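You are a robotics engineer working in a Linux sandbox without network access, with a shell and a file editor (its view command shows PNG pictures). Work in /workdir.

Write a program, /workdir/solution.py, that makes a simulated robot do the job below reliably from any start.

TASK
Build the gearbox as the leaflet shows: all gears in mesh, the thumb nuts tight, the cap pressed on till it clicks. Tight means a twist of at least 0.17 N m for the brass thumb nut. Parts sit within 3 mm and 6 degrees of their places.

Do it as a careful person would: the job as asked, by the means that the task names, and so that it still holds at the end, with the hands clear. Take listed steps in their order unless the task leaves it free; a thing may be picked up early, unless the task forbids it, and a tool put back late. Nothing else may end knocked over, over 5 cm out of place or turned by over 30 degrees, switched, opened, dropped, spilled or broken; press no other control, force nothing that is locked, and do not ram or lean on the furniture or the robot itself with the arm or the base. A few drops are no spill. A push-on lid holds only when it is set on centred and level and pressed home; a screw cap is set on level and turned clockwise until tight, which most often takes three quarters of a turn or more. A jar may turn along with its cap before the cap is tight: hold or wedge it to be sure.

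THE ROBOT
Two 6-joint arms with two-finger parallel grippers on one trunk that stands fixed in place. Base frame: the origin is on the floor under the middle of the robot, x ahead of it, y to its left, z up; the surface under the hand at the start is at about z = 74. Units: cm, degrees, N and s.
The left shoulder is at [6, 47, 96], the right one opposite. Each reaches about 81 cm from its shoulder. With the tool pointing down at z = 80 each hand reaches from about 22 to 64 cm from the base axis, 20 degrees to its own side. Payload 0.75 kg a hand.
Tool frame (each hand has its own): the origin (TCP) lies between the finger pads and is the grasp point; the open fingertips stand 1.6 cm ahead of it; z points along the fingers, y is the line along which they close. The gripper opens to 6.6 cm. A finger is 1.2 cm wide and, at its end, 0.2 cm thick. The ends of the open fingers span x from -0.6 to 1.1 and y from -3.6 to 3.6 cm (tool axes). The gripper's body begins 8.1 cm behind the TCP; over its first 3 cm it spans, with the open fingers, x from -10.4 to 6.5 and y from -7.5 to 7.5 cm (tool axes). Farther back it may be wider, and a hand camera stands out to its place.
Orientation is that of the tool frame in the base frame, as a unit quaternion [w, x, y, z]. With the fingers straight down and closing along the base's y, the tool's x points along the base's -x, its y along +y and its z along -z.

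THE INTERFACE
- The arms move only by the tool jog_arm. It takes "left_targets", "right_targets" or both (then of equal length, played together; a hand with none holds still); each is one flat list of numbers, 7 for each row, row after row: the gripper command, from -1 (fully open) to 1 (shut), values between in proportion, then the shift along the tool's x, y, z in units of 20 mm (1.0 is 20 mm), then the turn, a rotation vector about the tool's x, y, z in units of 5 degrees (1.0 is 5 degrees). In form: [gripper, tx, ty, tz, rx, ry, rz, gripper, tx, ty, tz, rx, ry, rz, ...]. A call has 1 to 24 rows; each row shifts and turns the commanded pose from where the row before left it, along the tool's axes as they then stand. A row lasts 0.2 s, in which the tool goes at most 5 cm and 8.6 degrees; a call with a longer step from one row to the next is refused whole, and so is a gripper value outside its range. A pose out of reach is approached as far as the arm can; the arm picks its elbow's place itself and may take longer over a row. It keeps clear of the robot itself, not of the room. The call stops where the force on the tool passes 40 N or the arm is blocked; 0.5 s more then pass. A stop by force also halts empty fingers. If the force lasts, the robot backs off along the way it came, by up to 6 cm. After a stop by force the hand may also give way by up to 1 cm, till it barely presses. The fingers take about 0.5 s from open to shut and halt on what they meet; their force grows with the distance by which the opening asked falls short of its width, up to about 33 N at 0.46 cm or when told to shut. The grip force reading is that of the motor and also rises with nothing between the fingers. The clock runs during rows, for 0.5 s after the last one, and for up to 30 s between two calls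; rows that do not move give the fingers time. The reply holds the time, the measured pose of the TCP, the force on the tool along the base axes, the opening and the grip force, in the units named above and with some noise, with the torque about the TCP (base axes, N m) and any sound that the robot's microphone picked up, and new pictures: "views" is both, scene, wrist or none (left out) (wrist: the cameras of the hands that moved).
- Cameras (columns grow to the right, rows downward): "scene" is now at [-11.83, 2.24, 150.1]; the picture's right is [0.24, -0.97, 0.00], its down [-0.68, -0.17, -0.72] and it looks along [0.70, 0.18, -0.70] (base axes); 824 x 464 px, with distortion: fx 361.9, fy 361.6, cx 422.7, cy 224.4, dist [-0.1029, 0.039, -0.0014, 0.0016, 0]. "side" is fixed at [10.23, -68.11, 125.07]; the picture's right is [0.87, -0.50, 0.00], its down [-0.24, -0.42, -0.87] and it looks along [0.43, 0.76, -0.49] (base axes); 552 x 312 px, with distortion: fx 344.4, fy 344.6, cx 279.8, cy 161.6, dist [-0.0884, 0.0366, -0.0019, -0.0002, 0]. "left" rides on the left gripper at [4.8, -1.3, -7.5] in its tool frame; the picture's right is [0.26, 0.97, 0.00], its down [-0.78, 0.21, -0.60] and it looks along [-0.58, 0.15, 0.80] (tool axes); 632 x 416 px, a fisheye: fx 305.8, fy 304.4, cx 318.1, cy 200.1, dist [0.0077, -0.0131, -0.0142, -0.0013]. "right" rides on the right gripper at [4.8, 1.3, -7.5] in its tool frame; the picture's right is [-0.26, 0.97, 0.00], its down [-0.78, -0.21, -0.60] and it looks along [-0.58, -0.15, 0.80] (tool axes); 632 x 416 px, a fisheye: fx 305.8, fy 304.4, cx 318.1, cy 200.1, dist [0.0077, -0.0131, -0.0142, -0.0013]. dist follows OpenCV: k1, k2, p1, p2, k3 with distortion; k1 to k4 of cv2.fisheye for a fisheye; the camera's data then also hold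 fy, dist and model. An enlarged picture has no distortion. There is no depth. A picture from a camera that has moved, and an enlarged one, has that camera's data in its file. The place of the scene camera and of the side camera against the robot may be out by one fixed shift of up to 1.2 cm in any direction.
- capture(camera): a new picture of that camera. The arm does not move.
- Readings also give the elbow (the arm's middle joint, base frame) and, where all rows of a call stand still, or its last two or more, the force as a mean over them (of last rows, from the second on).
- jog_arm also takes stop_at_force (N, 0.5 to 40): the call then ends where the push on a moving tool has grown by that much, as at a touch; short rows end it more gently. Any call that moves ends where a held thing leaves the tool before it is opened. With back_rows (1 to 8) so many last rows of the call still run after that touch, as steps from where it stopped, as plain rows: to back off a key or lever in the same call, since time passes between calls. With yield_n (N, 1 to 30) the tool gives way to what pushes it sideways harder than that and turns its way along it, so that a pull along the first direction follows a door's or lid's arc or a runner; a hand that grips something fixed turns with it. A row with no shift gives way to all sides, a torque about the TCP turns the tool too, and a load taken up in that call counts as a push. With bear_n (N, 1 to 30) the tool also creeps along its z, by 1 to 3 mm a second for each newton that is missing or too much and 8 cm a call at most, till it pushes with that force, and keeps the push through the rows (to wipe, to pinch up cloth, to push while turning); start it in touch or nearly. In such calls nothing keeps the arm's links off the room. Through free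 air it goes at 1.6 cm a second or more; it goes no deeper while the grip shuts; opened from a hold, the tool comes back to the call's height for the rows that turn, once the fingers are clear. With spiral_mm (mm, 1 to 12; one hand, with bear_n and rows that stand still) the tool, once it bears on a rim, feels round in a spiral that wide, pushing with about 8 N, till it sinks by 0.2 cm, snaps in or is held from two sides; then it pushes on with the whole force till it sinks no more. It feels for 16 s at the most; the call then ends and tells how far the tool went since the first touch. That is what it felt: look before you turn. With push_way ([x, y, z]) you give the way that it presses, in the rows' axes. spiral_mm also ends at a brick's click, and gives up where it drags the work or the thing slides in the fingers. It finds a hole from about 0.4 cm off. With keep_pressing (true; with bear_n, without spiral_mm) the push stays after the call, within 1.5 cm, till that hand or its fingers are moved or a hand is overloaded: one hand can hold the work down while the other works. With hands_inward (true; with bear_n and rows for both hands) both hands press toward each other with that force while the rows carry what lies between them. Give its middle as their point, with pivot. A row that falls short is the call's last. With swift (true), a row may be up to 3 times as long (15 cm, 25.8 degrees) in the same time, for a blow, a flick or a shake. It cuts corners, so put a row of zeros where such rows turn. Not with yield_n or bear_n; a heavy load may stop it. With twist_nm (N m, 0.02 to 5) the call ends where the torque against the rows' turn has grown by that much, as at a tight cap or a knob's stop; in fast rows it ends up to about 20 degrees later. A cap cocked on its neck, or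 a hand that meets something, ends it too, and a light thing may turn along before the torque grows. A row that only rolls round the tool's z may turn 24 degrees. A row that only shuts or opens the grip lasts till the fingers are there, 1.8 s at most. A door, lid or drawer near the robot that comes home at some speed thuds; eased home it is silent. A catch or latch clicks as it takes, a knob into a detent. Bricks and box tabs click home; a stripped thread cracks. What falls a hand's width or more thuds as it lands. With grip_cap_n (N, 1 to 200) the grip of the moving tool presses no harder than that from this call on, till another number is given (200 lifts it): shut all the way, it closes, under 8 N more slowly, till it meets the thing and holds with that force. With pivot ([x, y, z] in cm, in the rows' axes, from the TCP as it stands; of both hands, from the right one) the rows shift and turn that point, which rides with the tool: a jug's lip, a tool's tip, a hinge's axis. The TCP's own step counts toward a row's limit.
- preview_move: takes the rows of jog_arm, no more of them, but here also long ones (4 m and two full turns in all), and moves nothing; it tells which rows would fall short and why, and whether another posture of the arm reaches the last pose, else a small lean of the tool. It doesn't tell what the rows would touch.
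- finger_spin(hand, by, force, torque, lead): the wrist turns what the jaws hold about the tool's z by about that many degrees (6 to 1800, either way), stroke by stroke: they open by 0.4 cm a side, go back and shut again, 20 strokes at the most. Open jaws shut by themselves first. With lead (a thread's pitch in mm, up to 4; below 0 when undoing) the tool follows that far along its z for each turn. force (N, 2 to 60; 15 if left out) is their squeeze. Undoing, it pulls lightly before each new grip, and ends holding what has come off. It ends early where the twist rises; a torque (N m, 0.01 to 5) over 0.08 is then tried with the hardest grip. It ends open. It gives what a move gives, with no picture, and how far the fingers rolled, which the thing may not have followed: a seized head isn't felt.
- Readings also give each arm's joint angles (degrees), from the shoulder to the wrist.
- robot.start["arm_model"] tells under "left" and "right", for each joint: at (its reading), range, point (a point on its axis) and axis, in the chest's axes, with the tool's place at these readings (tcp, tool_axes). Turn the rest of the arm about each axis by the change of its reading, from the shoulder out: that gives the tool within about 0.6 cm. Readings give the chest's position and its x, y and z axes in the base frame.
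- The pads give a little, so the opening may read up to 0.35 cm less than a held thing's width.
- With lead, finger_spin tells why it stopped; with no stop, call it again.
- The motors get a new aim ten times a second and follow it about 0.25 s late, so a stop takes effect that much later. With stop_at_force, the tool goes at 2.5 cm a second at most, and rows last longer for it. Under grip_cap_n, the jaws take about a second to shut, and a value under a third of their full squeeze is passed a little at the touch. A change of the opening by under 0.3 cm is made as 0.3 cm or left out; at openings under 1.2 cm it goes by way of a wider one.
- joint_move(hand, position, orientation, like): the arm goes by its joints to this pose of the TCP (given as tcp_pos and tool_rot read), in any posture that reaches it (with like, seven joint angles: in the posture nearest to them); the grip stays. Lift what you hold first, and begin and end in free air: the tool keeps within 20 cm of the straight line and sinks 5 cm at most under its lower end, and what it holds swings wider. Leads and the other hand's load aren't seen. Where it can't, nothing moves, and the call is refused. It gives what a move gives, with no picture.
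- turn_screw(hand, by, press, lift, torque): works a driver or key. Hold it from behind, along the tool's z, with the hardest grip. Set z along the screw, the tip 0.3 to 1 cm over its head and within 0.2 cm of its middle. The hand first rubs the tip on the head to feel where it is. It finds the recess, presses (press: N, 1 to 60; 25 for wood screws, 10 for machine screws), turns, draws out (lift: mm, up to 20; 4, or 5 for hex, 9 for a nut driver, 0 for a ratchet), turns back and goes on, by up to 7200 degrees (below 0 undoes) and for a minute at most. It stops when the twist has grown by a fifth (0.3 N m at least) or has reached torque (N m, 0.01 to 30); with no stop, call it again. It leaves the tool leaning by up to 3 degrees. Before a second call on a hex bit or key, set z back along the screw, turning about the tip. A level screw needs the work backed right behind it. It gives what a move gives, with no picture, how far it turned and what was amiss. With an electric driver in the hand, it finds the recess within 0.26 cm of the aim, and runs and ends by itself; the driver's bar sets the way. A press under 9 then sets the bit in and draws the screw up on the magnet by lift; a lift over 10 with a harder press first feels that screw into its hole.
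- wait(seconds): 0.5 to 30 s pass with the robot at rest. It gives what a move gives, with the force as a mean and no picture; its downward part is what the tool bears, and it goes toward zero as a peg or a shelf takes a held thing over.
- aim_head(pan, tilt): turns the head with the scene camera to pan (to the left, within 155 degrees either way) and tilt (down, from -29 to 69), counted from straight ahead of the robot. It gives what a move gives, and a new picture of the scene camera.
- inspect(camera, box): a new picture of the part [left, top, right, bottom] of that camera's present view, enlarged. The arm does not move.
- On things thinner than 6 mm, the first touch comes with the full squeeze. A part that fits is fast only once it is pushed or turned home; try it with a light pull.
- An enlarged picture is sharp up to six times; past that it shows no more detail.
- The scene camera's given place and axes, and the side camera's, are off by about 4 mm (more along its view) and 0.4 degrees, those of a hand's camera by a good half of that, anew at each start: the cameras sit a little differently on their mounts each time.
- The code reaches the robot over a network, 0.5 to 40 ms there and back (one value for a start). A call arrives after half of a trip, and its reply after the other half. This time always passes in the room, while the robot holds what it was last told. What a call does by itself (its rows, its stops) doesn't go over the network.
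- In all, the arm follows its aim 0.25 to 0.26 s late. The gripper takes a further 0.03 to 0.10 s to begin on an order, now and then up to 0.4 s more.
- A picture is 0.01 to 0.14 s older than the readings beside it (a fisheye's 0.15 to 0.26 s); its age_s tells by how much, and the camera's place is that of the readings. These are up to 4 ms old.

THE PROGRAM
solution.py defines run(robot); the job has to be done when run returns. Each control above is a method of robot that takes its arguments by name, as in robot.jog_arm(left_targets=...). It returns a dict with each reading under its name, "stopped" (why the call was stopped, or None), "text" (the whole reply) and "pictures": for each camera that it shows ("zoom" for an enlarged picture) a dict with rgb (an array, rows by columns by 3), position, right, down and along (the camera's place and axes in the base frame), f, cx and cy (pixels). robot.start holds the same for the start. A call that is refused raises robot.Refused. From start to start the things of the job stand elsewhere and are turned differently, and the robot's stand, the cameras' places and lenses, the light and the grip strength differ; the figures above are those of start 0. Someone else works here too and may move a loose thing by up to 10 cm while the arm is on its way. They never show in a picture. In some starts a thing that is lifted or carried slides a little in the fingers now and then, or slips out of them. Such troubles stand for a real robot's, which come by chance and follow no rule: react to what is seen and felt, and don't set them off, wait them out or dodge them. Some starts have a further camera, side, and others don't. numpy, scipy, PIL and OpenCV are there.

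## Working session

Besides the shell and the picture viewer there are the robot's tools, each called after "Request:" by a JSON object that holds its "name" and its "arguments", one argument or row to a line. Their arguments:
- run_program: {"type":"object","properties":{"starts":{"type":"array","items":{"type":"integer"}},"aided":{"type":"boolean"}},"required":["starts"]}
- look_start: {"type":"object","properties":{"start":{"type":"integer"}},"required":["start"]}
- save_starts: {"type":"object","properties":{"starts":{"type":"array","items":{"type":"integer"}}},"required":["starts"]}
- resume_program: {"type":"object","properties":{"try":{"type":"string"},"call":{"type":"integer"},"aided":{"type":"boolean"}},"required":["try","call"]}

Start 0 reads:
t: 0.0
left_tcp_pos: [32.57, 13.91, 105.05]
left_tool_rot: [-0.004, 0.0, 1.0, 0.005]
left_contact_force: [-0.2, 0.5, -1.0]
left_wrist_torque: [0.0, -0.02, 0.02]
left_finger_gap: 6.59
left_finger_force: 0.0
left_joint angles: [51.2, 13.3, 0.0, 74.4, 0.0, 93.0, 51.1]
left_elbow: [14.02, 37.09, 123.8]
right_tcp_pos: [33.5, -11.39, 98.29]
right_tool_rot: [-0.004, 0.0, 1.0, -0.005]
right_contact_force: [0.2, -0.8, -0.8]
right_wrist_torque: [-0.01, 0.02, 0.01]
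right_finger_gap: 6.59
right_finger_force: 0.1
right_joint angles: [52.3, 19.3, 0.0, 78.5, 0.1, 83.0, 52.2]
right_elbow: [15.5, -34.69, 122.39]
chest position: [-0.01, -0.01, 96.02]
chest axes: [[1.0, 0.0, 0.0], [0.0, 1.0, 0.0], [0.0, 0.0, 1.0]]
head pan, tilt: [14.2, 44.1]
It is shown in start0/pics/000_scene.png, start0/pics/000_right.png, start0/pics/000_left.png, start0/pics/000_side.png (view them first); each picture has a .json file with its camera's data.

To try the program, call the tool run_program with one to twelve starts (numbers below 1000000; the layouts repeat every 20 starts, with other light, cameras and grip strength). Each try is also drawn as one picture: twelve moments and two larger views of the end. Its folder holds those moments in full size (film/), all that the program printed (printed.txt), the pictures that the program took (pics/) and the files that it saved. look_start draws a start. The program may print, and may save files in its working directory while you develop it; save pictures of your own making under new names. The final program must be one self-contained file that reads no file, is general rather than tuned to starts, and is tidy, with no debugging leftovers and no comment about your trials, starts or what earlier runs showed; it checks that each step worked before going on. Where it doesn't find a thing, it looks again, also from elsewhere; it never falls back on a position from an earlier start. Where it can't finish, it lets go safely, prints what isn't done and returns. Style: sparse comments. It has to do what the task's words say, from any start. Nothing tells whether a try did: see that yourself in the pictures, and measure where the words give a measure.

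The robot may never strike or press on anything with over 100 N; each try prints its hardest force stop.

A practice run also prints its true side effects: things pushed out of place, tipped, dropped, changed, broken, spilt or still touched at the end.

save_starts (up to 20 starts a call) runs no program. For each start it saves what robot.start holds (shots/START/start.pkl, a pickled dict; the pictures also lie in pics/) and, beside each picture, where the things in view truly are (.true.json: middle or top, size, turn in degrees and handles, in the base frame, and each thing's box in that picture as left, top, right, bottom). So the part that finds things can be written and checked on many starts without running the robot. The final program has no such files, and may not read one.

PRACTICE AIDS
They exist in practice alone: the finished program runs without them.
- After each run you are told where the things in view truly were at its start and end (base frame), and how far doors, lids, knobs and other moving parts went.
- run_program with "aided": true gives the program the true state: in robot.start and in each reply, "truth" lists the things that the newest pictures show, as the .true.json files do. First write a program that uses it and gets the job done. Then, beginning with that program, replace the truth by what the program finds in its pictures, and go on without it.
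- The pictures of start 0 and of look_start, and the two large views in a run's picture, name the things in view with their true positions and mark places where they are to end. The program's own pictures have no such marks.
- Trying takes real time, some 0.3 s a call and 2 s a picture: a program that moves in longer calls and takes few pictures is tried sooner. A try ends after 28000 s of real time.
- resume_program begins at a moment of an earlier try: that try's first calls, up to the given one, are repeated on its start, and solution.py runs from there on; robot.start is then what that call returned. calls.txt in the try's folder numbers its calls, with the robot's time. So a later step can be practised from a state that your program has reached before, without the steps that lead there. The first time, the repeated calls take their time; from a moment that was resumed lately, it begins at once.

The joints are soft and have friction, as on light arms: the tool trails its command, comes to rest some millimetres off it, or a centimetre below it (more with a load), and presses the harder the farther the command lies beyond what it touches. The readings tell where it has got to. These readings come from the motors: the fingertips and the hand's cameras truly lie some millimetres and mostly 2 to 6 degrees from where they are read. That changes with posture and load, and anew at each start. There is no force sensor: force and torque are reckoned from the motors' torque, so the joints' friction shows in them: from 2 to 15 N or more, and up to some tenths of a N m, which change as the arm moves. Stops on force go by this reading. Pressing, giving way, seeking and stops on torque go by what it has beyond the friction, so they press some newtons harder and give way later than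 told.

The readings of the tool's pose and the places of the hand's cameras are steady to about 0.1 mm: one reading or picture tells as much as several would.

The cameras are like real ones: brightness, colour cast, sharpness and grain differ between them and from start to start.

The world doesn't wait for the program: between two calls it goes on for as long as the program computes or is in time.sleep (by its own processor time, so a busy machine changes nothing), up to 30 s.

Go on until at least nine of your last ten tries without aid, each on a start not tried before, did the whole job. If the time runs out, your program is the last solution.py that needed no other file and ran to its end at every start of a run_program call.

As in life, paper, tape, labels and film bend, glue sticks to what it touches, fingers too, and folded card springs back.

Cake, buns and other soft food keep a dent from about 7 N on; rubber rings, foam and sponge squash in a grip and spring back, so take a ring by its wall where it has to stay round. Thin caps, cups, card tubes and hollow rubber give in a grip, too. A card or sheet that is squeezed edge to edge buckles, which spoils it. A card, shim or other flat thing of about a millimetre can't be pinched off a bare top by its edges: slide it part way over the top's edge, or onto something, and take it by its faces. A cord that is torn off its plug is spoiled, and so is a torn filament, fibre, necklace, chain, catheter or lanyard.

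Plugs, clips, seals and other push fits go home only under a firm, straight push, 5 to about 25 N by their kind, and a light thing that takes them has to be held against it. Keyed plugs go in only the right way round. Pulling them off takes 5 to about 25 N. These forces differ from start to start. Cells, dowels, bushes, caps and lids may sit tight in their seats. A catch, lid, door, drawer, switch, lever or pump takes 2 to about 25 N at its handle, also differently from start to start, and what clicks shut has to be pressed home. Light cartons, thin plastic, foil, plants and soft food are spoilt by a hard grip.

```bash
cd /workdir; ls -laR . | head -60; cat start0/pics/*.json; nproc; free -g; python3 -c "import cv2, scipy, numpy; print(cv2.__version__, scipy.__version__, numpy.__version__)"; python3 --version; pip list 2>/dev/null | head -50
```

```text
.:
total 16
drwxr-xr-x  4 agent agent 4096 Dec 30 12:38 .
drwxr-xr-x 22 root  root  4096 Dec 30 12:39 ..
drwxr-xr-x  2 agent agent 4096 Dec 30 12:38 pics
drwxr-xr-x  3 agent agent 4096 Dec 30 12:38 start0

./pics:
total 8
drwxr-xr-x 2 agent agent 4096 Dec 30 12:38 .
drwxr-xr-x 4 agent agent 4096 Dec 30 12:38 ..

./start0:
total 12
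drwxr-xr-x 3 agent agent 4096 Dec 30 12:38 .
drwxr-xr-x 4 agent agent 4096 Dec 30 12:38 ..
drwxr-xr-x 2 agent agent 4096 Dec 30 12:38 pics

./start0/pics:
total 1796
drwxr-xr-x 2 agent agent   4096 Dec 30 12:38 .
drwxr-xr-x 3 agent agent   4096 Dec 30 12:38 ..
-rw-r--r-- 1 agent agent    273 Jan  1  1970 000_left.json
-rw-r--r-- 1 agent agent 438534 Jan  1  1970 000_left.png
-rw-r--r-- 1 agent agent    275 Jan  1  1970 000_right.json
-rw-r--r-- 1 agent agent 427901 Jan  1  1970 000_right.png
-rw-r--r-- 1 agent agent    273 Jan  1  1970 000_scene.json
-rw-r--r-- 1 agent agent 630604 Jan  1  1970 000_scene.png
-rw-r--r-- 1 agent agent    277 Jan  1  1970 000_side.json
-rw-r--r-- 1 agent agent 311155 Jan  1  1970 000_side.png
{"position": [27.88, 12.53, 112.47], "right": [-0.2563, 0.9666, 0.011], "down": [0.7805, 0.2002, 0.5923], "along": [0.5703, 0.1604, -0.8056], "f": 305.8, "cx": 318.1, "cy": 200.1, "fy": 304.4, "dist": [0.0077, -0.0131, -0.0142, -0.0013], "model": "fisheye", "age_s": 0.242}{"position": [28.76, -9.99, 105.84], "right": [0.2547, 0.9669, -0.0129], "down": [0.7811, -0.1979, 0.5922], "along": [0.5701, -0.1609, -0.8057], "f": 305.8, "cx": 318.1, "cy": 200.1, "fy": 304.4, "dist": [0.0077, -0.0131, -0.0142, -0.0013], "model": "fisheye", "age_s": 0.23}{"position": [-11.83, 2.24, 150.1], "right": [0.2448, -0.9696, 0.0], "down": [-0.6752, -0.1704, -0.7177], "along": [0.6959, 0.1757, -0.6964], "f": 361.9, "cx": 422.7, "cy": 224.4, "fy": 361.6, "dist": [-0.1029, 0.039, -0.0014, 0.0016, 0], "model": "radial", "age_s": 0.041}{"position": [10.23, -68.11, 125.07], "right": [0.8672, -0.4979, 0.0], "down": [-0.2428, -0.4228, -0.8731], "along": [0.4348, 0.7572, -0.4875], "f": 344.4, "cx": 279.8, "cy": 161.6, "fy": 344.6, "dist": [-0.0884, 0.0366, -0.0019, -0.0002, 0], "model":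 "radial", "age_s": 0.051}2
               total        used        free      shared  buff/cache   available
Mem:               3           0           3           0           0           3
Swap:              0           0           0
4.12.0 1.16.1 2.3.5
Python 3.13.15
```

View /workdir/start0/pics/000_scene.png

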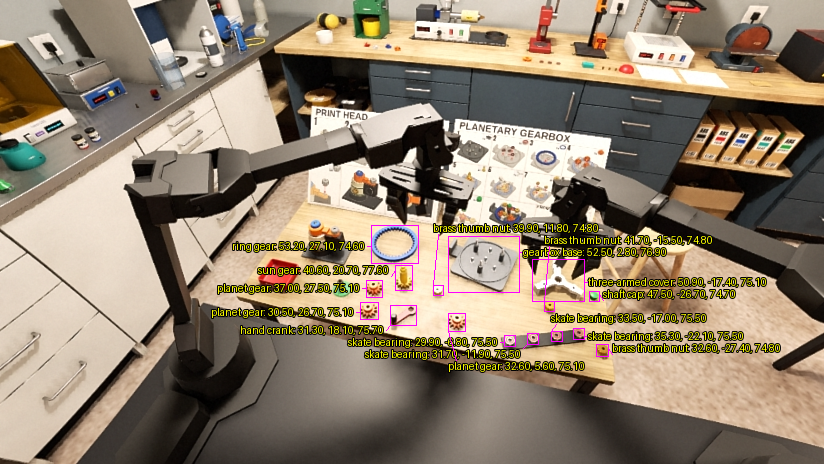

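View /workdir/start0/pics/000_right.png

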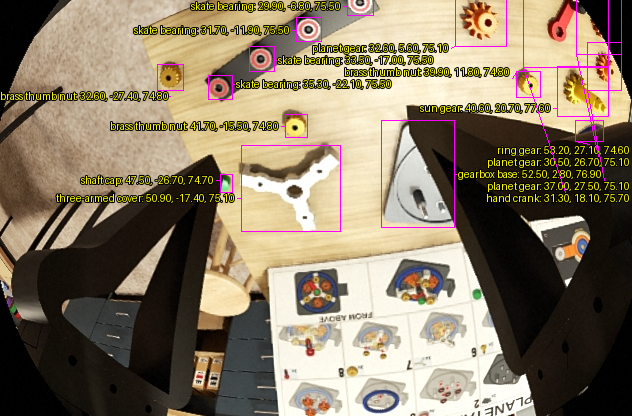

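View /workdir/start0/pics/000_left.png

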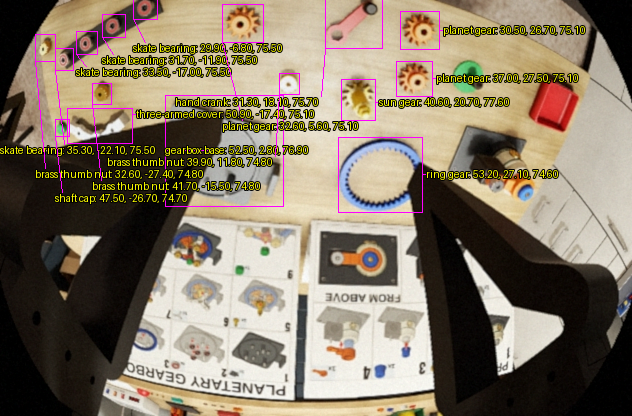

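View /workdir/start0/pics/000_side.png

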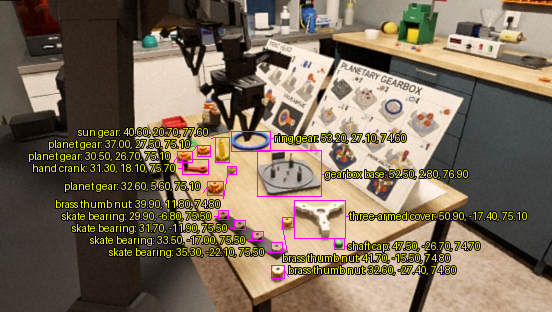

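Request:
{"name": "save_starts", "arguments": {
  "starts": [0,1,2,3,4,5,6,7,8,9,10,11,12,13,14,15,16,17,18,19]
}}

```text
shots/0: start.pkl, pics/000_scene.true.json, pics/000_right.true.json, pics/000_left.true.json, pics/000_side.true.json
shots/1: start.pkl, pics/000_scene.true.json, pics/000_right.true.json, pics/000_left.true.json, pics/000_side.true.json
shots/2: start.pkl, pics/000_scene.true.json, pics/000_right.true.json, pics/000_left.true.json, pics/000_side.true.json
shots/3: start.pkl, pics/000_scene.true.json, pics/000_right.true.json, pics/000_left.true.json, pics/000_side.true.json
shots/4: start.pkl, pics/000_scene.true.json, pics/000_right.true.json, pics/000_left.true.json, pics/000_side.true.json
shots/5: start.pkl, pics/000_scene.true.json, pics/000_right.true.json, pics/000_left.true.json, pics/000_side.true.json
shots/6: start.pkl, pics/000_scene.true.json, pics/000_right.true.json, pics/000_left.true.json, pics/000_side.true.json
shots/7: start.pkl, pics/000_scene.true.json, pics/000_right.true.json, pics/000_left.true.json, pics/000_side.true.json
shots/8: start.pkl, pics/000_scene.true.json, pics/000_right.true.json, pics/000_left.true.json, pics/000_side.true.json
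shots/9: start.pkl, pics/000_scene.true.json, pics/000_right.true.json, pics/000_left.true.json, pics/000_side.true.json
shots/10: start.pkl, pics/000_scene.true.json, pics/000_right.true.json, pics/000_left.true.json, pics/000_side.true.json
shots/11: start.pkl, pics/000_scene.true.json, pics/000_right.true.json, pics/000_left.true.json, pics/000_side.true.json
shots/12: start.pkl, pics/000_scene.true.json, pics/000_right.true.json, pics/000_left.true.json, pics/000_side.true.json
shots/13: start.pkl, pics/000_scene.true.json, pics/000_right.true.json, pics/000_left.true.json, pics/000_side.true.json
shots/14: start.pkl, pics/000_scene.true.json, pics/000_right.true.json, pics/000_left.true.json, pics/000_side.true.json
shots/15: start.pkl, pics/000_scene.true.json, pics/000_right.true.json, pics/000_left.true.json, pics/000_side.true.json
shots/16: start.pkl, pics/000_scene.true.json, pics/000_right.true.json, pics/000_left.true.json, pics/000_side.true.json
shots/17: start.pkl, pics/000_scene.true.json, pics/000_right.true.json, pics/000_left.true.json, pics/000_side.true.json
shots/18: start.pkl, pics/000_scene.true.json, pics/000_right.true.json, pics/000_left.true.json, pics/000_side.true.json
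shots/19: start.pkl, pics/000_scene.true.json, pics/000_right.true.json, pics/000_left.true.json, pics/000_side.true.json
```

```bash
cd /workdir; ls shots/0 shots/0/pics; cat shots/0/pics/*scene*.true.json; python3 -c "
import pickle
d=pickle.load(open('shots/0/start.pkl','rb'))
for k,v in d.items():
    if k=='pictures':
        for c,p in v.items(): print(c,{a:(b if a!='rgb' else b.shape) for a,b in p.items()})
    else: print(k,repr(v))
"
```

```text
shots/0:
pics
start.pkl

shots/0/pics:
000_left.json
000_left.png
000_left.true.json
000_right.json
000_right.png
000_right.true.json
000_scene.json
000_scene.png
000_scene.true.json
000_side.json
000_side.png
000_side.true.json
{"time_s": 0.0, "things": [{"name": "gearbox base", "centre": [52.5, 2.8, 76.9], "size": [17.4, 14.6, 5.8], "yaw": -104.0, "tilt": 0, "foot_top_z": [74.0, 79.8], "box": [448, 236, 519, 292]}, {"name": "skate bearing", "centre": [29.9, -6.8, 75.5], "size": [2.2, 2.2, 0.7], "yaw": -71.0, "tilt": 0, "foot_top_z": [75.2, 75.9], "box": [504, 335, 515, 346]}, {"name": "skate bearing", "centre": [31.7, -11.9, 75.5], "size": [2.2, 2.2, 0.7], "yaw": -71.0, "tilt": 0, "foot_top_z": [75.2, 75.9], "box": [527, 333, 538, 344]}, {"name": "skate bearing", "centre": [33.5, -17.0, 75.5], "size": [2.2, 2.2, 0.7], "yaw": -71.0, "tilt": 0, "foot_top_z": [75.2, 75.9], "box": [551, 331, 562, 341]}, {"name": "skate bearing", "centre": [35.3, -22.1, 75.5], "size": [2.2, 2.2, 0.7], "yaw": -71.0, "tilt": 0, "foot_top_z": [75.2, 75.9], "box": [573, 328, 584, 339]}, {"name": "ring gear", "centre": [53.2, 27.1, 74.6], "size": [13.2, 13.2, 1.2], "yaw": 171.0, "tilt": 0, "foot_top_z": [74.0, 75.2], "box": [371, 225, 418, 263]}, {"name": "planet gear", "centre": [30.5, 26.7, 75.1], "size": [4.1, 4.1, 2.3], "yaw": -82.0, "tilt":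 0, "foot_top_z": [74.0, 76.3], "box": [360, 302, 378, 319]}, {"name": "planet gear", "centre": [37.0, 27.5, 75.1], "size": [4.1, 4.1, 2.3], "yaw": -81.0, "tilt": 0, "foot_top_z": [74.0, 76.3], "box": [366, 280, 382, 297]}, {"name": "planet gear", "centre": [32.6, 5.6, 75.1], "size": [4.1, 4.1, 2.3], "yaw": -35.0, "tilt": 0, "foot_top_z": [74.0, 76.3], "box": [448, 313, 465, 331]}, {"name": "sun gear", "centre": [40.6, 20.7, 77.6], "size": [4.1, 4.1, 7.2], "yaw": -95.0, "tilt": 0, "foot_top_z": [74.0, 81.2], "box": [395, 265, 412, 290]}, {"name": "three-armed cover", "centre": [50.9, -17.4, 75.1], "size": [12.2, 10.6, 2.2], "yaw": 94.0, "tilt": 0, "foot_top_z": [74.0, 76.2], "box": [532, 259, 584, 301]}, {"name": "hand crank", "centre": [31.3, 18.1, 75.7], "size": [7.1, 2.6, 3.3], "yaw": 144.0, "tilt": 0, "foot_top_z": [74.0, 77.3], "box": [390, 305, 416, 325]}, {"name": "brass thumb nut", "centre": [39.9, 11.8, 74.8], "size": [2.4, 2.4, 1.6], "yaw": -129.0, "tilt": 0, "foot_top_z": [74.0, 75.6], "box": [433, 285, 443, 295]}, {"name": "brass thumb nut", "centre": [32.6, -27.4, 74.8], "size": [2.4, 2.4, 1.6], "yaw": -22.0, "tilt": 0, "foot_top_z": [74.0, 75.6], "box": [596, 344, 608, 356]}, {"name": "brass thumb nut", "centre": [41.7, -15.5, 74.8], "size": [2.4, 2.4, 1.6], "yaw": 31.0, "tilt": 0, "foot_top_z": [74.0, 75.6], "box": [544, 301, 554, 311]}, {"name": "shaft cap", "centre": [47.5, -26.7, 74.7], "size": [2.0, 2.0, 1.4], "yaw": -155.0, "tilt": 0, "foot_top_z": [74.0, 75.4], "box": [589, 291, 599, 301]}]}stopped None
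text 't: 0.0\nleft_tcp_pos: [32.57, 13.91, 105.05]\nleft_tool_rot: [-0.004, 0.0, 1.0, 0.005]\nleft_contact_force: [-0.2, 0.5, -1.0]\nleft_wrist_torque: [0.0, -0.02, 0.02]\nleft_finger_gap: 6.59\nleft_finger_force: 0.0\nleft_joint angles: [51.2, 13.3, 0.0, 74.4, 0.0, 93.0, 51.1]\nleft_elbow: [14.02, 37.09, 123.8]\nright_tcp_pos: [33.5, -11.39, 98.29]\nright_tool_rot: [-0.004, 0.0, 1.0, -0.005]\nright_contact_force: [0.2, -0.8, -0.8]\nright_wrist_torque: [-0.01, 0.02, 0.01]\nright_finger_gap: 6.59\nright_finger_force: 0.1\nright_joint angles: [52.3, 19.3, 0.0, 78.5, 0.1, 83.0, 52.2]\nright_elbow: [15.5, -34.69, 122.39]\nchest position: [-0.01, -0.01, 96.02]\nchest axes: [[1.0, 0.0, 0.0], [0.0, 1.0, 0.0], [0.0, 0.0, 1.0]]\nhead pan, tilt: [14.2, 44.1]'
t 0.0
left_tcp_pos [32.57, 13.91, 105.05]
left_tool_rot [-0.004, 0.0, 1.0, 0.005]
left_contact_force [-0.2, 0.5, -1.0]
left_wrist_torque [0.0, -0.02, 0.02]
left_finger_gap 6.59
left_finger_force 0.0
left_joint angles [51.2, 13.3, 0.0, 74.4, 0.0, 93.0, 51.1]
left_elbow [14.02, 37.09, 123.8]
right_tcp_pos [33.5, -11.39, 98.29]
right_tool_rot [-0.004, 0.0, 1.0, -0.005]
right_contact_force [0.2, -0.8, -0.8]
right_wrist_torque [-0.01, 0.02, 0.01]
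right_finger_gap 6.59
right_finger_force 0.1
right_joint angles [52.3, 19.3, 0.0, 78.5, 0.1, 83.0, 52.2]
right_elbow [15.5, -34.69, 122.39]
chest position [-0.01, -0.01, 96.02]
chest axes [[1.0, 0.0, 0.0], [0.0, 1.0, 0.0], [0.0, 0.0, 1.0]]
head pan, tilt [14.2, 44.1]
scene {'position': array([-11.83,   2.24, 150.1 ]), 'right': array([ 0.2448, -0.9696,  0.    ]), 'down': array([-0.6752, -0.1704, -0.7177]), 'along': array([ 0.6959,  0.1757, -0.6964]), 'f': 361.9, 'cx': 422.7, 'cy': 224.4, 'fy': 361.6, 'dist': array([-0.1029,  0.039 , -0.0014,  0.0016,  0.    ]), 'model': 'radial', 'age_s': 0.041, 'rgb': (464, 824, 3)}
right {'position': array([ 28.76,  -9.99, 105.84]), 'right': array([ 0.2547,  0.9669, -0.0129]), 'down': array([ 0.7811, -0.1979,  0.5922]), 'along': array([ 0.5701, -0.1609, -0.8057]), 'f': 305.8, 'cx': 318.1, 'cy': 200.1, 'fy': 304.4, 'dist': array([ 0.0077, -0.0131, -0.0142, -0.0013]), 'model': 'fisheye', 'age_s': 0.23, 'rgb': (416, 632, 3)}
left {'position': array([ 27.88,  12.53, 112.47]), 'right': array([-0.2563,  0.9666,  0.011 ]), 'down': array([0.7805, 0.2002, 0.5923]), 'along': array([ 0.5703,  0.1604, -0.8056]), 'f': 305.8, 'cx': 318.1, 'cy': 200.1, 'fy': 304.4, 'dist': array([ 0.0077, -0.0131, -0.0142, -0.0013]), 'model': 'fisheye', 'age_s': 0.242, 'rgb': (416, 632, 3)}
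side {'position': array([ 10.23, -68.11, 125.07]), 'right': array([ 0.8672, -0.4979,  0.    ]), 'down': array([-0.2428, -0.4228, -0.8731]), 'along': array([ 0.4348,  0.7572, -0.4875]), 'f': 344.4, 'cx': 279.8, 'cy': 161.6, 'fy': 344.6, 'dist': array([-0.0884,  0.0366, -0.0019, -0.0002,  0.    ]), 'model': 'radial', 'age_s': 0.051, 'rgb': (312, 552, 3)}
arm_model {'left': {'at': [51.22, 13.34, 0.01, 74.39, 0.03, 93.05, 51.14], 'range': [[-175.0, 175.0], [-104.0, 70.0], [0.0, 0.0], [2.0, 178.0], [-175.0, 175.0], [-105.0, 126.0], [-175.0, 175.0]], 'point': [[6.0, 47.0, -4.8], [6.0, 47.0, 0.0], [6.0, 47.0, 0.0], [13.96, 37.09, 27.82], [26.48, 21.51, 28.61], [32.74, 13.72, 29.01], [32.65, 13.83, 18.54]], 'axis': [[0.0, 0.0, -1.0], [0.7795, 0.6264, 0.0], [0.0, 0.0, 0.0], [0.7795, 0.6264, 0.0], [-0.6259, 0.7789, -0.0397], [0.7795, 0.6264, -0.0004], [0.0088, -0.0102, 0.9999]], 'slides': [False, False, False, False, False, False, False], 'tcp': [32.57, 13.93, 9.04], 'tool_axes': [[-1.0, 0.0005, 0.008], [0.0006, 0.9999, 0.0102], [-0.008, 0.0102, -0.9999]]}, 'right': {'at': [52.31, 19.28, 0.0, 78.55, 0.07, 82.95, 52.24], 'range': [[-175.0, 175.0], [-104.0, 70.0], [0.0, 0.0], [2.0, 178.0], [-175.0, 175.0], [-105.0, 126.0], [-175.0, 175.0]], 'point': [[6.0, -47.0, -4.81], [6.0, -47.0, 0.0], [6.0, -47.0, 0.0], [15.49, -34.71, 26.35], [27.61, -19.03, 23.63], [33.66, -11.19, 22.26], [33.57, -11.3, 11.79]], 'axis': [[0.0, 0.0, 1.0], [-0.7913, 0.6114, 0.0], [0.0, 0.0, 0.0], [-0.7913, 0.6114, 0.0], [0.6057, 0.784, -0.1362], [-0.7912, 0.6115, 0.0012], [-0.0093, -0.01, -0.9999]], 'slides': [False, False, False, False, False, False, False], 'tcp': [33.49, -11.39, 2.29], 'tool_axes': [[-1.0, -0.0003, 0.0085], [-0.0004, 1.0, -0.01], [-0.0085, -0.01, -0.9999]]}}
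```

```bash
cd /workdir; mkdir -p v; python3 -c "
import cv2, numpy as np
ims=[cv2.imread(f'shots/{i}/pics/000_scene.png') for i in range(20)]
print([im.shape for im in ims])
for k in range(0,20,4):
    s=[cv2.resize(im,(824,464)) for im in ims[k:k+4]]
    cv2.imwrite(f'v/m{k}.png',np.vstack([np.hstack(s[:2]),np.hstack(s[2:])]))
"
```

```text
[(464, 824, 3), (464, 824, 3), (464, 824, 3), (464, 824, 3), (464, 824, 3), (464, 824, 3), (464, 824, 3), (464, 824, 3), (464, 824, 3), (464, 824, 3), (464, 824, 3), (464, 824, 3), (464, 824, 3), (464, 824, 3), (464, 824, 3), (464, 824, 3), (464, 824, 3), (464, 824, 3), (464, 824, 3), (464, 824, 3)]
```

View /workdir/v/m0.png

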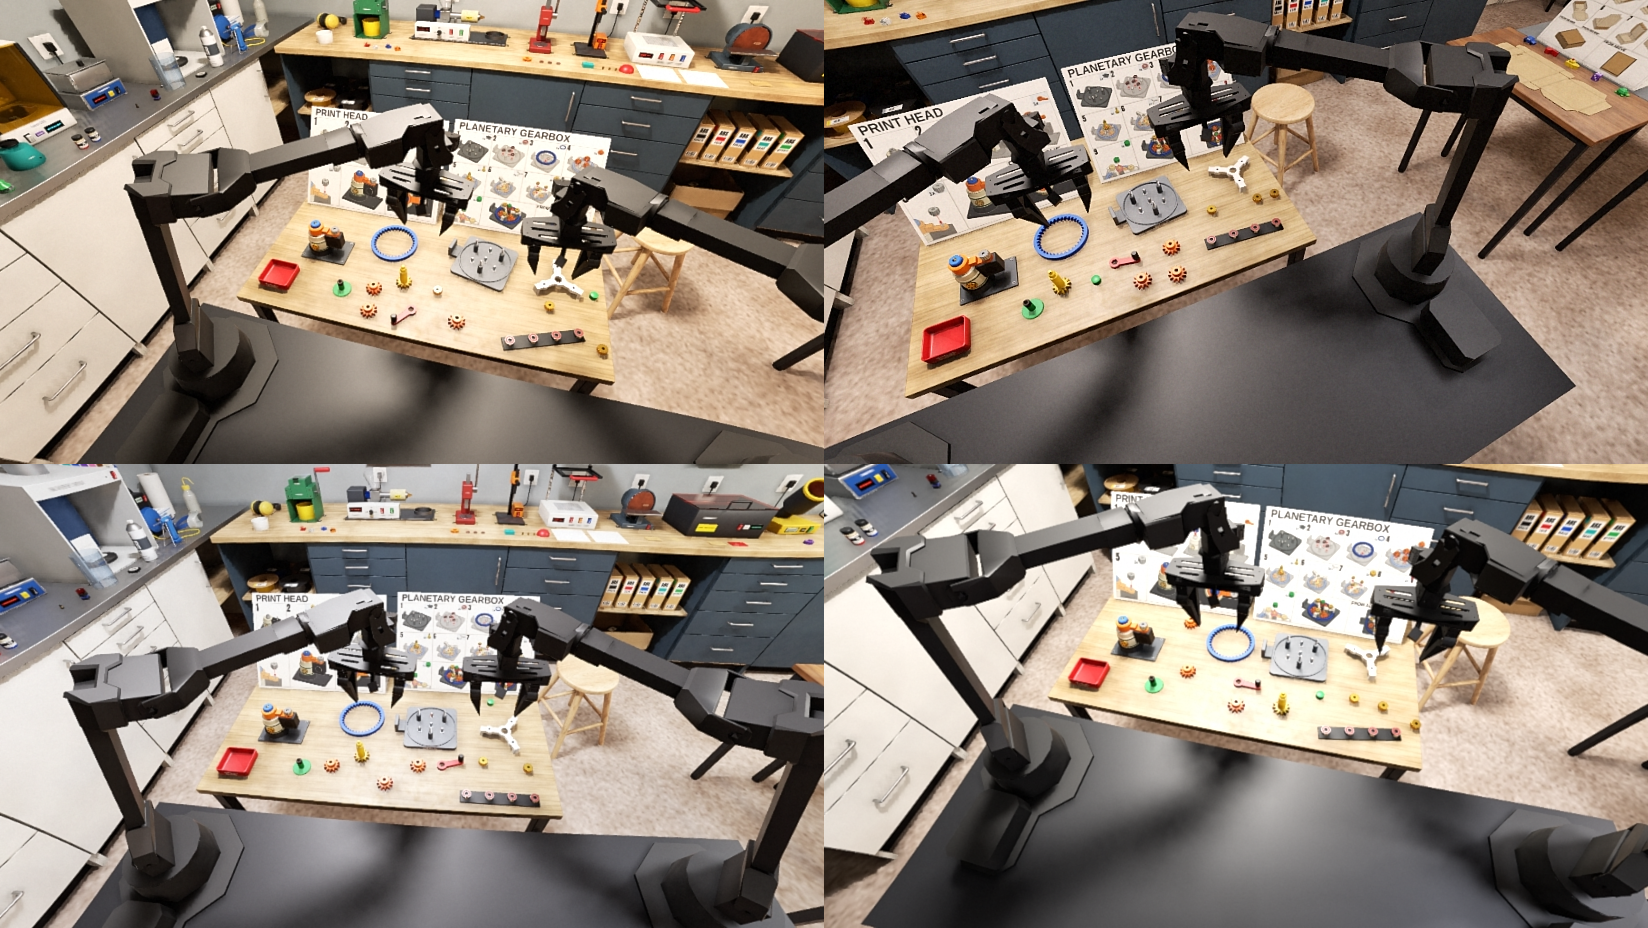

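View /workdir/v/m4.png

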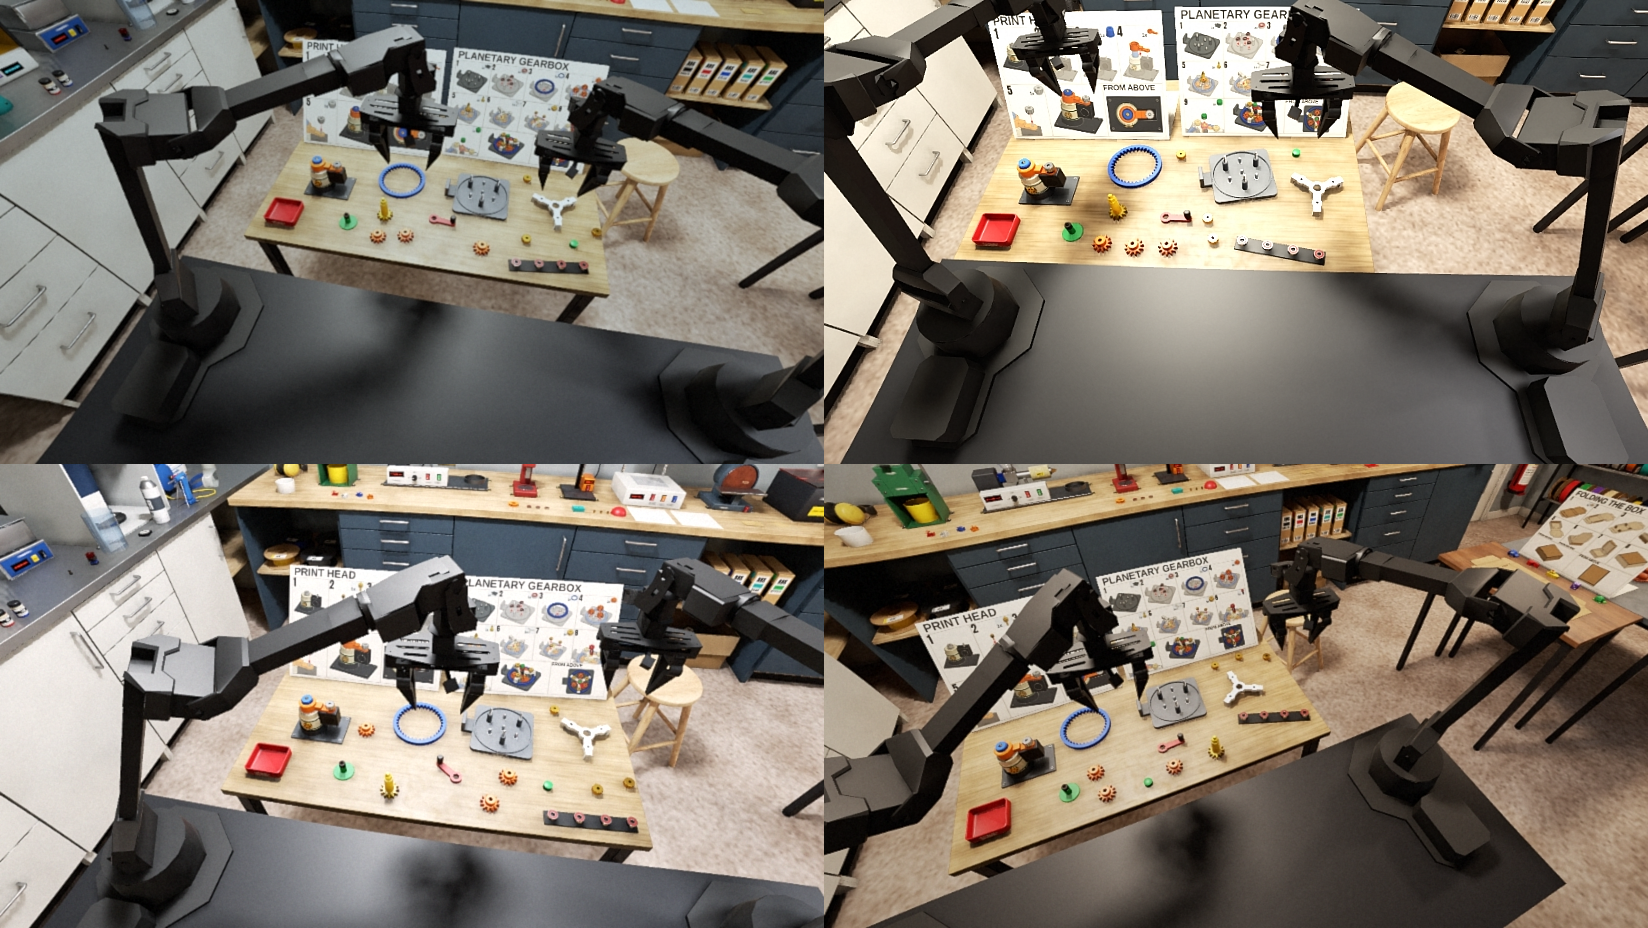

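```bash
cd /workdir; python3 -c "
import json,pickle
for i in range(20):
    d=pickle.load(open(f'shots/{i}/start.pkl','rb'))
    T={}
    t=json.load(open(f'shots/{i}/pics/000_scene.true.json'))['things']
    print(i,len(t),'L',d['left_tcp_pos'],'R',d['right_tcp_pos'],d['chest position'],d['head pan, tilt'],d['pictures']['scene']['position'], d['pictures']['scene']['f'], list(d['pictures']), d['pictures']['left']['f'])
    print('   ',' | '.join(f\"{x['name'].split()[0][:5]} {x['centre'][0]:.0f},{x['centre'][1]:.0f}\"+(f\" y{x['yaw']:.0f} z{x['foot_top_z'][0]}\" if x['name'] in('gearbox base','three-armed cover','hand crank') else '') for x in t))
"
cat > solution.py <<'EOF'
import numpy as np, cv2
def run(robot):
    up = [-1,0,0,-1,0,0,0]
    r = robot.jog_arm(left_targets=[-1,1,1.5,-0.5,0,0,0]*8, right_targets=[-1,1,-1.5,-1,0,0,0]*8, views='none')
    print(r['text'])
    r = robot.aim_head(pan=0, tilt=40)
    p = r['pictures']['scene']
    def proj(P):
        d = np.array(P)-p['position']
        return p['cx']+p['f']*d@p['right']/(d@p['along']), p['cy']+p['f']*d@p['down']/(d@p['along'])
    for P,w in [([76,-10,88],100),([76,-2,94],50),([76,-18,94],50),([72,-2,82],50),([72,-18,82],50),([52.5,2.8,76],45),([50.9,-17.4,75],40),([53,27,75],40),([35,22,75],50),([33,-17,75],55),([36,8,75],40)]:
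        u,v = proj(P)
        z = robot.inspect(camera='scene', box=[int(u-w),int(v-w*0.7),int(u+w),int(v+w*0.7)])
        print(z['text'], {k:(v if k!='rgb' else v.shape) for k,v in z['pictures']['zoom'].items()})
EOF
```

```text
0 16 L [32.57, 13.91, 105.05] R [33.5, -11.39, 98.29] [-0.01, -0.01, 96.02] [14.2, 44.1] [-11.83   2.24 150.1 ] 361.9 ['scene', 'right', 'left', 'side'] 305.8
    gearb 52,3 y-104 z74.0 | skate 30,-7 | skate 32,-12 | skate 34,-17 | skate 35,-22 | ring 53,27 | plane 30,27 | plane 37,28 | plane 33,6 | sun 41,21 | three 51,-17 y94 z74.0 | hand 31,18 y144 z74.0 | brass 40,12 | brass 33,-27 | brass 42,-16 | shaft 48,-27
1 16 L [34.17, 9.3, 100.81] R [31.3, -16.56, 105.88] [-0.0, 0.01, 96.02] [-24.3, 52.7] [-13.18  -3.4  148.8 ] 377.5 ['scene', 'right', 'left', 'side'] 305.8
    gearb 52,-5 y-83 z74.0 | skate 35,-16 | skate 35,-22 | skate 34,-27 | skate 34,-33 | ring 52,17 | plane 32,1 | plane 30,-6 | plane 38,-7 | sun 38,18 | three 52,-30 y-89 z74.0 | hand 38,4 y-103 z74.0 | brass 44,-20 | brass 42,-37 | brass 43,-32 | shaft 36,11
2 16 L [33.03, 12.7, 103.61] R [33.83, -10.56, 102.01] [-0.02, 0.02, 96.01] [3.6, 44.0] [-11.55   0.57 150.12] 339.5 ['scene', 'right', 'left', 'side'] 305.8
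    gearb 50,4 y-90 z74.0 | skate 30,-7 | skate 30,-12 | skate 30,-18 | skate 30,-23 | ring 53,23 | plane 36,28 | plane 32,13 | plane 38,5 | sun 40,20 | three 50,-17 y175 z74.0 | hand 39,-3 y-74 z74.0 | brass 40,-12 | brass 61,-24 | brass 38,-23 | shaft 62,-15
3 16 L [31.64, 15.95, 103.91] R [31.95, -15.34, 103.66] [0.02, -0.0, 96.0] [12.2, 54.5] [-12.85   1.69 148.54] 362.6 ['scene', 'right', 'left', 'side'] 305.8
    gearb 52,2 y-88 z74.0 | skate 30,-8 | skate 32,-13 | skate 32,-18 | skate 33,-24 | ring 53,20 | plane 41,28 | plane 58,33 | plane 33,14 | sun 35,3 | three 54,-17 y-81 z74.0 | hand 40,13 y-95 z74.0 | brass 41,-14 | brass 40,-21 | brass 37,-28 | shaft 41,-6
4 16 L [33.17, 12.45, 105.39] R [38.29, -16.8, 99.25] [-0.01, 0.0, 95.99] [10.5, 52.5] [-12.57   1.5  148.82] 358.1 ['scene', 'right', 'left', 'side'] 305.8
    gearb 56,-1 y-91 z74.0 | skate 35,-12 | skate 36,-18 | skate 36,-23 | skate 37,-29 | ring 57,20 | plane 37,22 | plane 38,15 | plane 38,-4 | sun 44,22 | three 53,-23 y-86 z74.0 | hand 45,7 y-97 z74.0 | brass 64,-15 | brass 48,-33 | brass 43,-15 | shaft 44,-27
5 16 L [47.63, 35.3, 99.72] R [34.8, -6.57, 101.62] [-0.0, 0.01, 96.0] [1.8, 57.4] [-13.03   0.23 148.15] 398.6 ['scene', 'right', 'left', 'side'] 305.8
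    gearb 46,5 y-79 z74.0 | skate 28,3 | skate 27,-3 | skate 26,-8 | skate 25,-13 | ring 49,30 | plane 27,33 | plane 26,26 | plane 27,18 | sun 35,31 | three 43,-15 y26 z74.0 | hand 34,18 y-92 z74.0 | brass 52,19 | brass 29,9 | brass 34,10 | shaft 54,-10
6 16 L [28.67, 4.52, 106.54] R [40.21, -26.46, 103.83] [-0.0, -0.02, 95.99] [7.9, 44.1] [-11.63   1.26 150.11] 397.3 ['scene', 'right', 'left', 'side'] 305.8
    gearb 52,-8 y-94 z74.0 | skate 30,-20 | skate 30,-25 | skate 30,-30 | skate 30,-36 | ring 51,11 | plane 47,23 | plane 32,-7 | plane 39,-11 | sun 32,14 | three 51,-30 y-94 z74.0 | hand 38,2 y52 z74.0 | brass 40,-38 | brass 60,-23 | brass 38,-30 | shaft 37,-20
7 16 L [28.98, 1.38, 106.56] R [34.86, -36.27, 101.21] [0.02, 0.01, 96.01] [-23.6, 48.4] [-12.7   -3.49 149.45] 351.8 ['scene', 'right', 'left', 'side'] 305.8
    gearb 51,-9 y-94 z74.0 | skate 39,-25 | skate 37,-30 | skate 35,-36 | skate 33,-41 | ring 52,14 | plane 31,12 | plane 38,14 | plane 32,-4 | sun 32,-15 | three 50,-28 y94 z74.0 | hand 38,-5 y-87 z74.0 | brass 57,-41 | brass 61,-33 | brass 60,-25 | shaft 30,2
8 16 L [31.73, 15.78, 107.04] R [38.42, -16.45, 98.17] [0.0, -0.02, 96.0] [-11.1, 54.0] [-12.77  -1.56 148.61] 418.1 ['scene', 'right', 'left', 'side'] 305.8
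    gearb 58,2 y-82 z74.0 | skate 38,-7 | skate 38,-12 | skate 39,-18 | skate 39,-23 | ring 56,24 | plane 35,22 | plane 38,14 | plane 38,5 | sun 44,23 | three 55,-17 y92 z74.0 | hand 44,14 y-91 z74.0 | brass 41,-29 | brass 44,-14 | brass 46,4 | shaft 66,17
9 16 L [35.88, 21.53, 106.95] R [28.06, -7.19, 104.92] [0.01, 0.0, 96.0] [-1.5, 45.8] [-11.71  -0.23 149.84] 313.6 ['scene', 'right', 'left', 'side'] 305.8
    gearb 47,7 y-78 z74.0 | skate 27,-5 | skate 28,-10 | skate 28,-16 | skate 29,-21 | ring 48,27 | plane 31,22 | plane 35,9 | plane 27,1 | sun 26,34 | three 51,-15 y-85 z74.0 | hand 34,34 y178 z74.0 | brass 42,-23 | brass 35,15 | brass 35,-14 | shaft 31,15
10 16 L [36.26, 20.8, 97.42] R [32.99, -12.93, 102.97] [-0.0, -0.01, 96.0] [-5.7, 60.0] [-13.4   -0.73 147.81] 350.7 ['scene', 'right', 'left', 'side'] 305.8
    gearb 54,5 y-92 z74.0 | skate 31,-11 | skate 31,-16 | skate 31,-22 | skate 31,-27 | ring 54,24 | plane 41,13 | plane 32,25 | plane 37,-10 | sun 34,18 | three 50,-13 y-91 z74.0 | hand 40,-2 y13 z74.0 | brass 30,-5 | brass 46,-28 | brass 42,-20 | shaft 35,9
11 16 L [34.36, 8.54, 103.18] R [31.54, -16.07, 103.56] [-0.01, 0.01, 95.99] [1.6, 42.3] [-11.39   0.25 150.4 ] 329.3 ['scene', 'right', 'left', 'side'] 305.8
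    gearb 56,1 y-94 z74.0 | skate 35,-13 | skate 34,-18 | skate 34,-24 | skate 34,-29 | ring 52,22 | plane 39,22 | plane 37,15 | plane 36,6 | sun 44,-4 | three 57,-19 y74 z74.0 | hand 45,7 y-90 z74.0 | brass 46,-18 | brass 45,-26 | brass 42,-32 | shaft 37,-6
12 16 L [27.44, 9.53, 107.44] R [38.97, -15.14, 95.27] [0.0, -0.02, 96.0] [-10.1, 53.5] [-12.68  -1.42 148.69] 409.8 ['scene', 'right', 'left', 'side'] 305.8
    gearb 53,-5 y-88 z74.0 | skate 32,-13 | skate 31,-18 | skate 30,-24 | skate 30,-29 | ring 53,23 | plane 50,9 | plane 32,19 | plane 36,-5 | sun 41,13 | three 54,-28 y-3 z74.0 | hand 32,5 y131 z74.0 | brass 38,-24 | brass 38,-12 | brass 45,-18 | shaft 43,20
13 16 L [34.67, 23.43, 105.48] R [35.27, -3.23, 99.48] [-0.0, -0.02, 96.0] [13.8, 56.4] [-13.13   1.86 148.28] 324.8 ['scene', 'right', 'left', 'side'] 305.8
    gearb 53,8 y-81 z74.0 | skate 29,-4 | skate 29,-9 | skate 29,-15 | skate 29,-20 | ring 53,26 | plane 32,31 | plane 55,37 | plane 32,23 | sun 42,29 | three 55,-12 y10 z74.0 | hand 34,14 y-73 z74.0 | brass 36,-2 | brass 44,-20 | brass 37,-8 | shaft 39,12
14 16 L [26.8, 11.16, 106.54] R [32.95, -12.97, 104.09] [0.02, 0.0, 96.01] [-16.1, 51.6] [-12.66  -2.31 148.96] 363.0 ['scene', 'right', 'left', 'side'] 305.8
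    gearb 50,2 y-90 z74.0 | skate 32,-8 | skate 32,-13 | skate 32,-19 | skate 32,-24 | ring 52,28 | plane 34,29 | plane 40,23 | plane 39,-12 | sun 39,14 | three 52,-20 y135 z74.0 | hand 33,5 y41 z74.0 | brass 30,-4 | brass 60,-10 | brass 41,-22 | shaft 37,-5
15 16 L [34.25, 9.11, 101.58] R [42.01, -37.07, 104.01] [0.0, 0.01, 95.99] [-9.9, 53.5] [-12.67  -1.4  148.69] 370.8 ['scene', 'right', 'left', 'side'] 305.8
    gearb 53,-7 y-82 z74.0 | skate 38,-21 | skate 36,-26 | skate 34,-31 | skate 31,-36 | ring 51,11 | plane 38,-12 | plane 30,3 | plane 32,12 | sun 39,7 | three 53,-25 y5 z74.0 | hand 56,22 y10 z74.0 | brass 35,-3 | brass 31,-8 | brass 48,-38 | shaft 32,-16
16 16 L [32.3, 14.61, 103.52] R [33.8, -10.52, 101.61] [-0.0, 0.01, 95.98] [-6.3, 62.7] [-13.79  -0.77 147.47] 334.7 ['scene', 'right', 'left', 'side'] 305.8
    gearb 54,2 y-92 z74.0 | skate 31,-4 | skate 32,-10 | skate 33,-15 | skate 34,-20 | ring 51,21 | plane 30,26 | plane 41,-0 | plane 33,9 | sun 51,33 | three 54,-23 y28 z74.0 | hand 40,11 y-105 z74.0 | brass 59,-10 | brass 55,-12 | brass 40,-21 | shaft 41,-10
17 16 L [33.77, 10.66, 103.84] R [37.04, -29.21, 101.81] [0.0, -0.01, 96.01] [7.6, 47.4] [-11.95   1.17 149.59] 375.9 ['scene', 'right', 'left', 'side'] 305.8
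    gearb 50,-8 y-90 z74.0 | skate 30,-20 | skate 30,-25 | skate 30,-31 | skate 30,-36 | ring 52,12 | plane 32,10 | plane 31,-9 | plane 40,9 | sun 40,19 | three 55,-32 y10 z74.0 | hand 38,-5 y-85 z74.0 | brass 38,-17 | brass 56,-23 | brass 42,-24 | shaft 47,-22
18 16 L [35.8, 21.68, 102.79] R [33.47, -11.51, 103.69] [-0.0, -0.01, 96.0] [14.8, 43.7] [-11.81   2.34 150.18] 359.4 ['scene', 'right', 'left', 'side'] 305.8
    gearb 52,1 y-2 z74.0 | skate 30,-2 | skate 30,-8 | skate 31,-13 | skate 32,-18 | ring 52,28 | plane 37,29 | plane 33,20 | plane 33,7 | sun 39,22 | three 52,-21 y-68 z74.0 | hand 40,13 y-80 z74.0 | brass 50,-10 | brass 40,-19 | brass 38,-24 | shaft 38,5
19 16 L [33.87, 10.44, 97.8] R [30.56, -17.92, 107.99] [0.01, 0.01, 95.99] [-17.3, 60.8] [-13.8   -2.14 147.71] 350.7 ['scene', 'right', 'left', 'side'] 305.8
    gearb 56,-3 y-90 z74.0 | skate 42,-14 | skate 43,-19 | skate 43,-25 | skate 44,-30 | ring 56,17 | plane 40,22 | plane 40,-7 | plane 37,6 | sun 39,-1 | three 55,-28 y33 z74.0 | hand 43,9 y-87 z74.0 | brass 64,-15 | brass 53,-17 | brass 59,-16 | shaft 38,14
```

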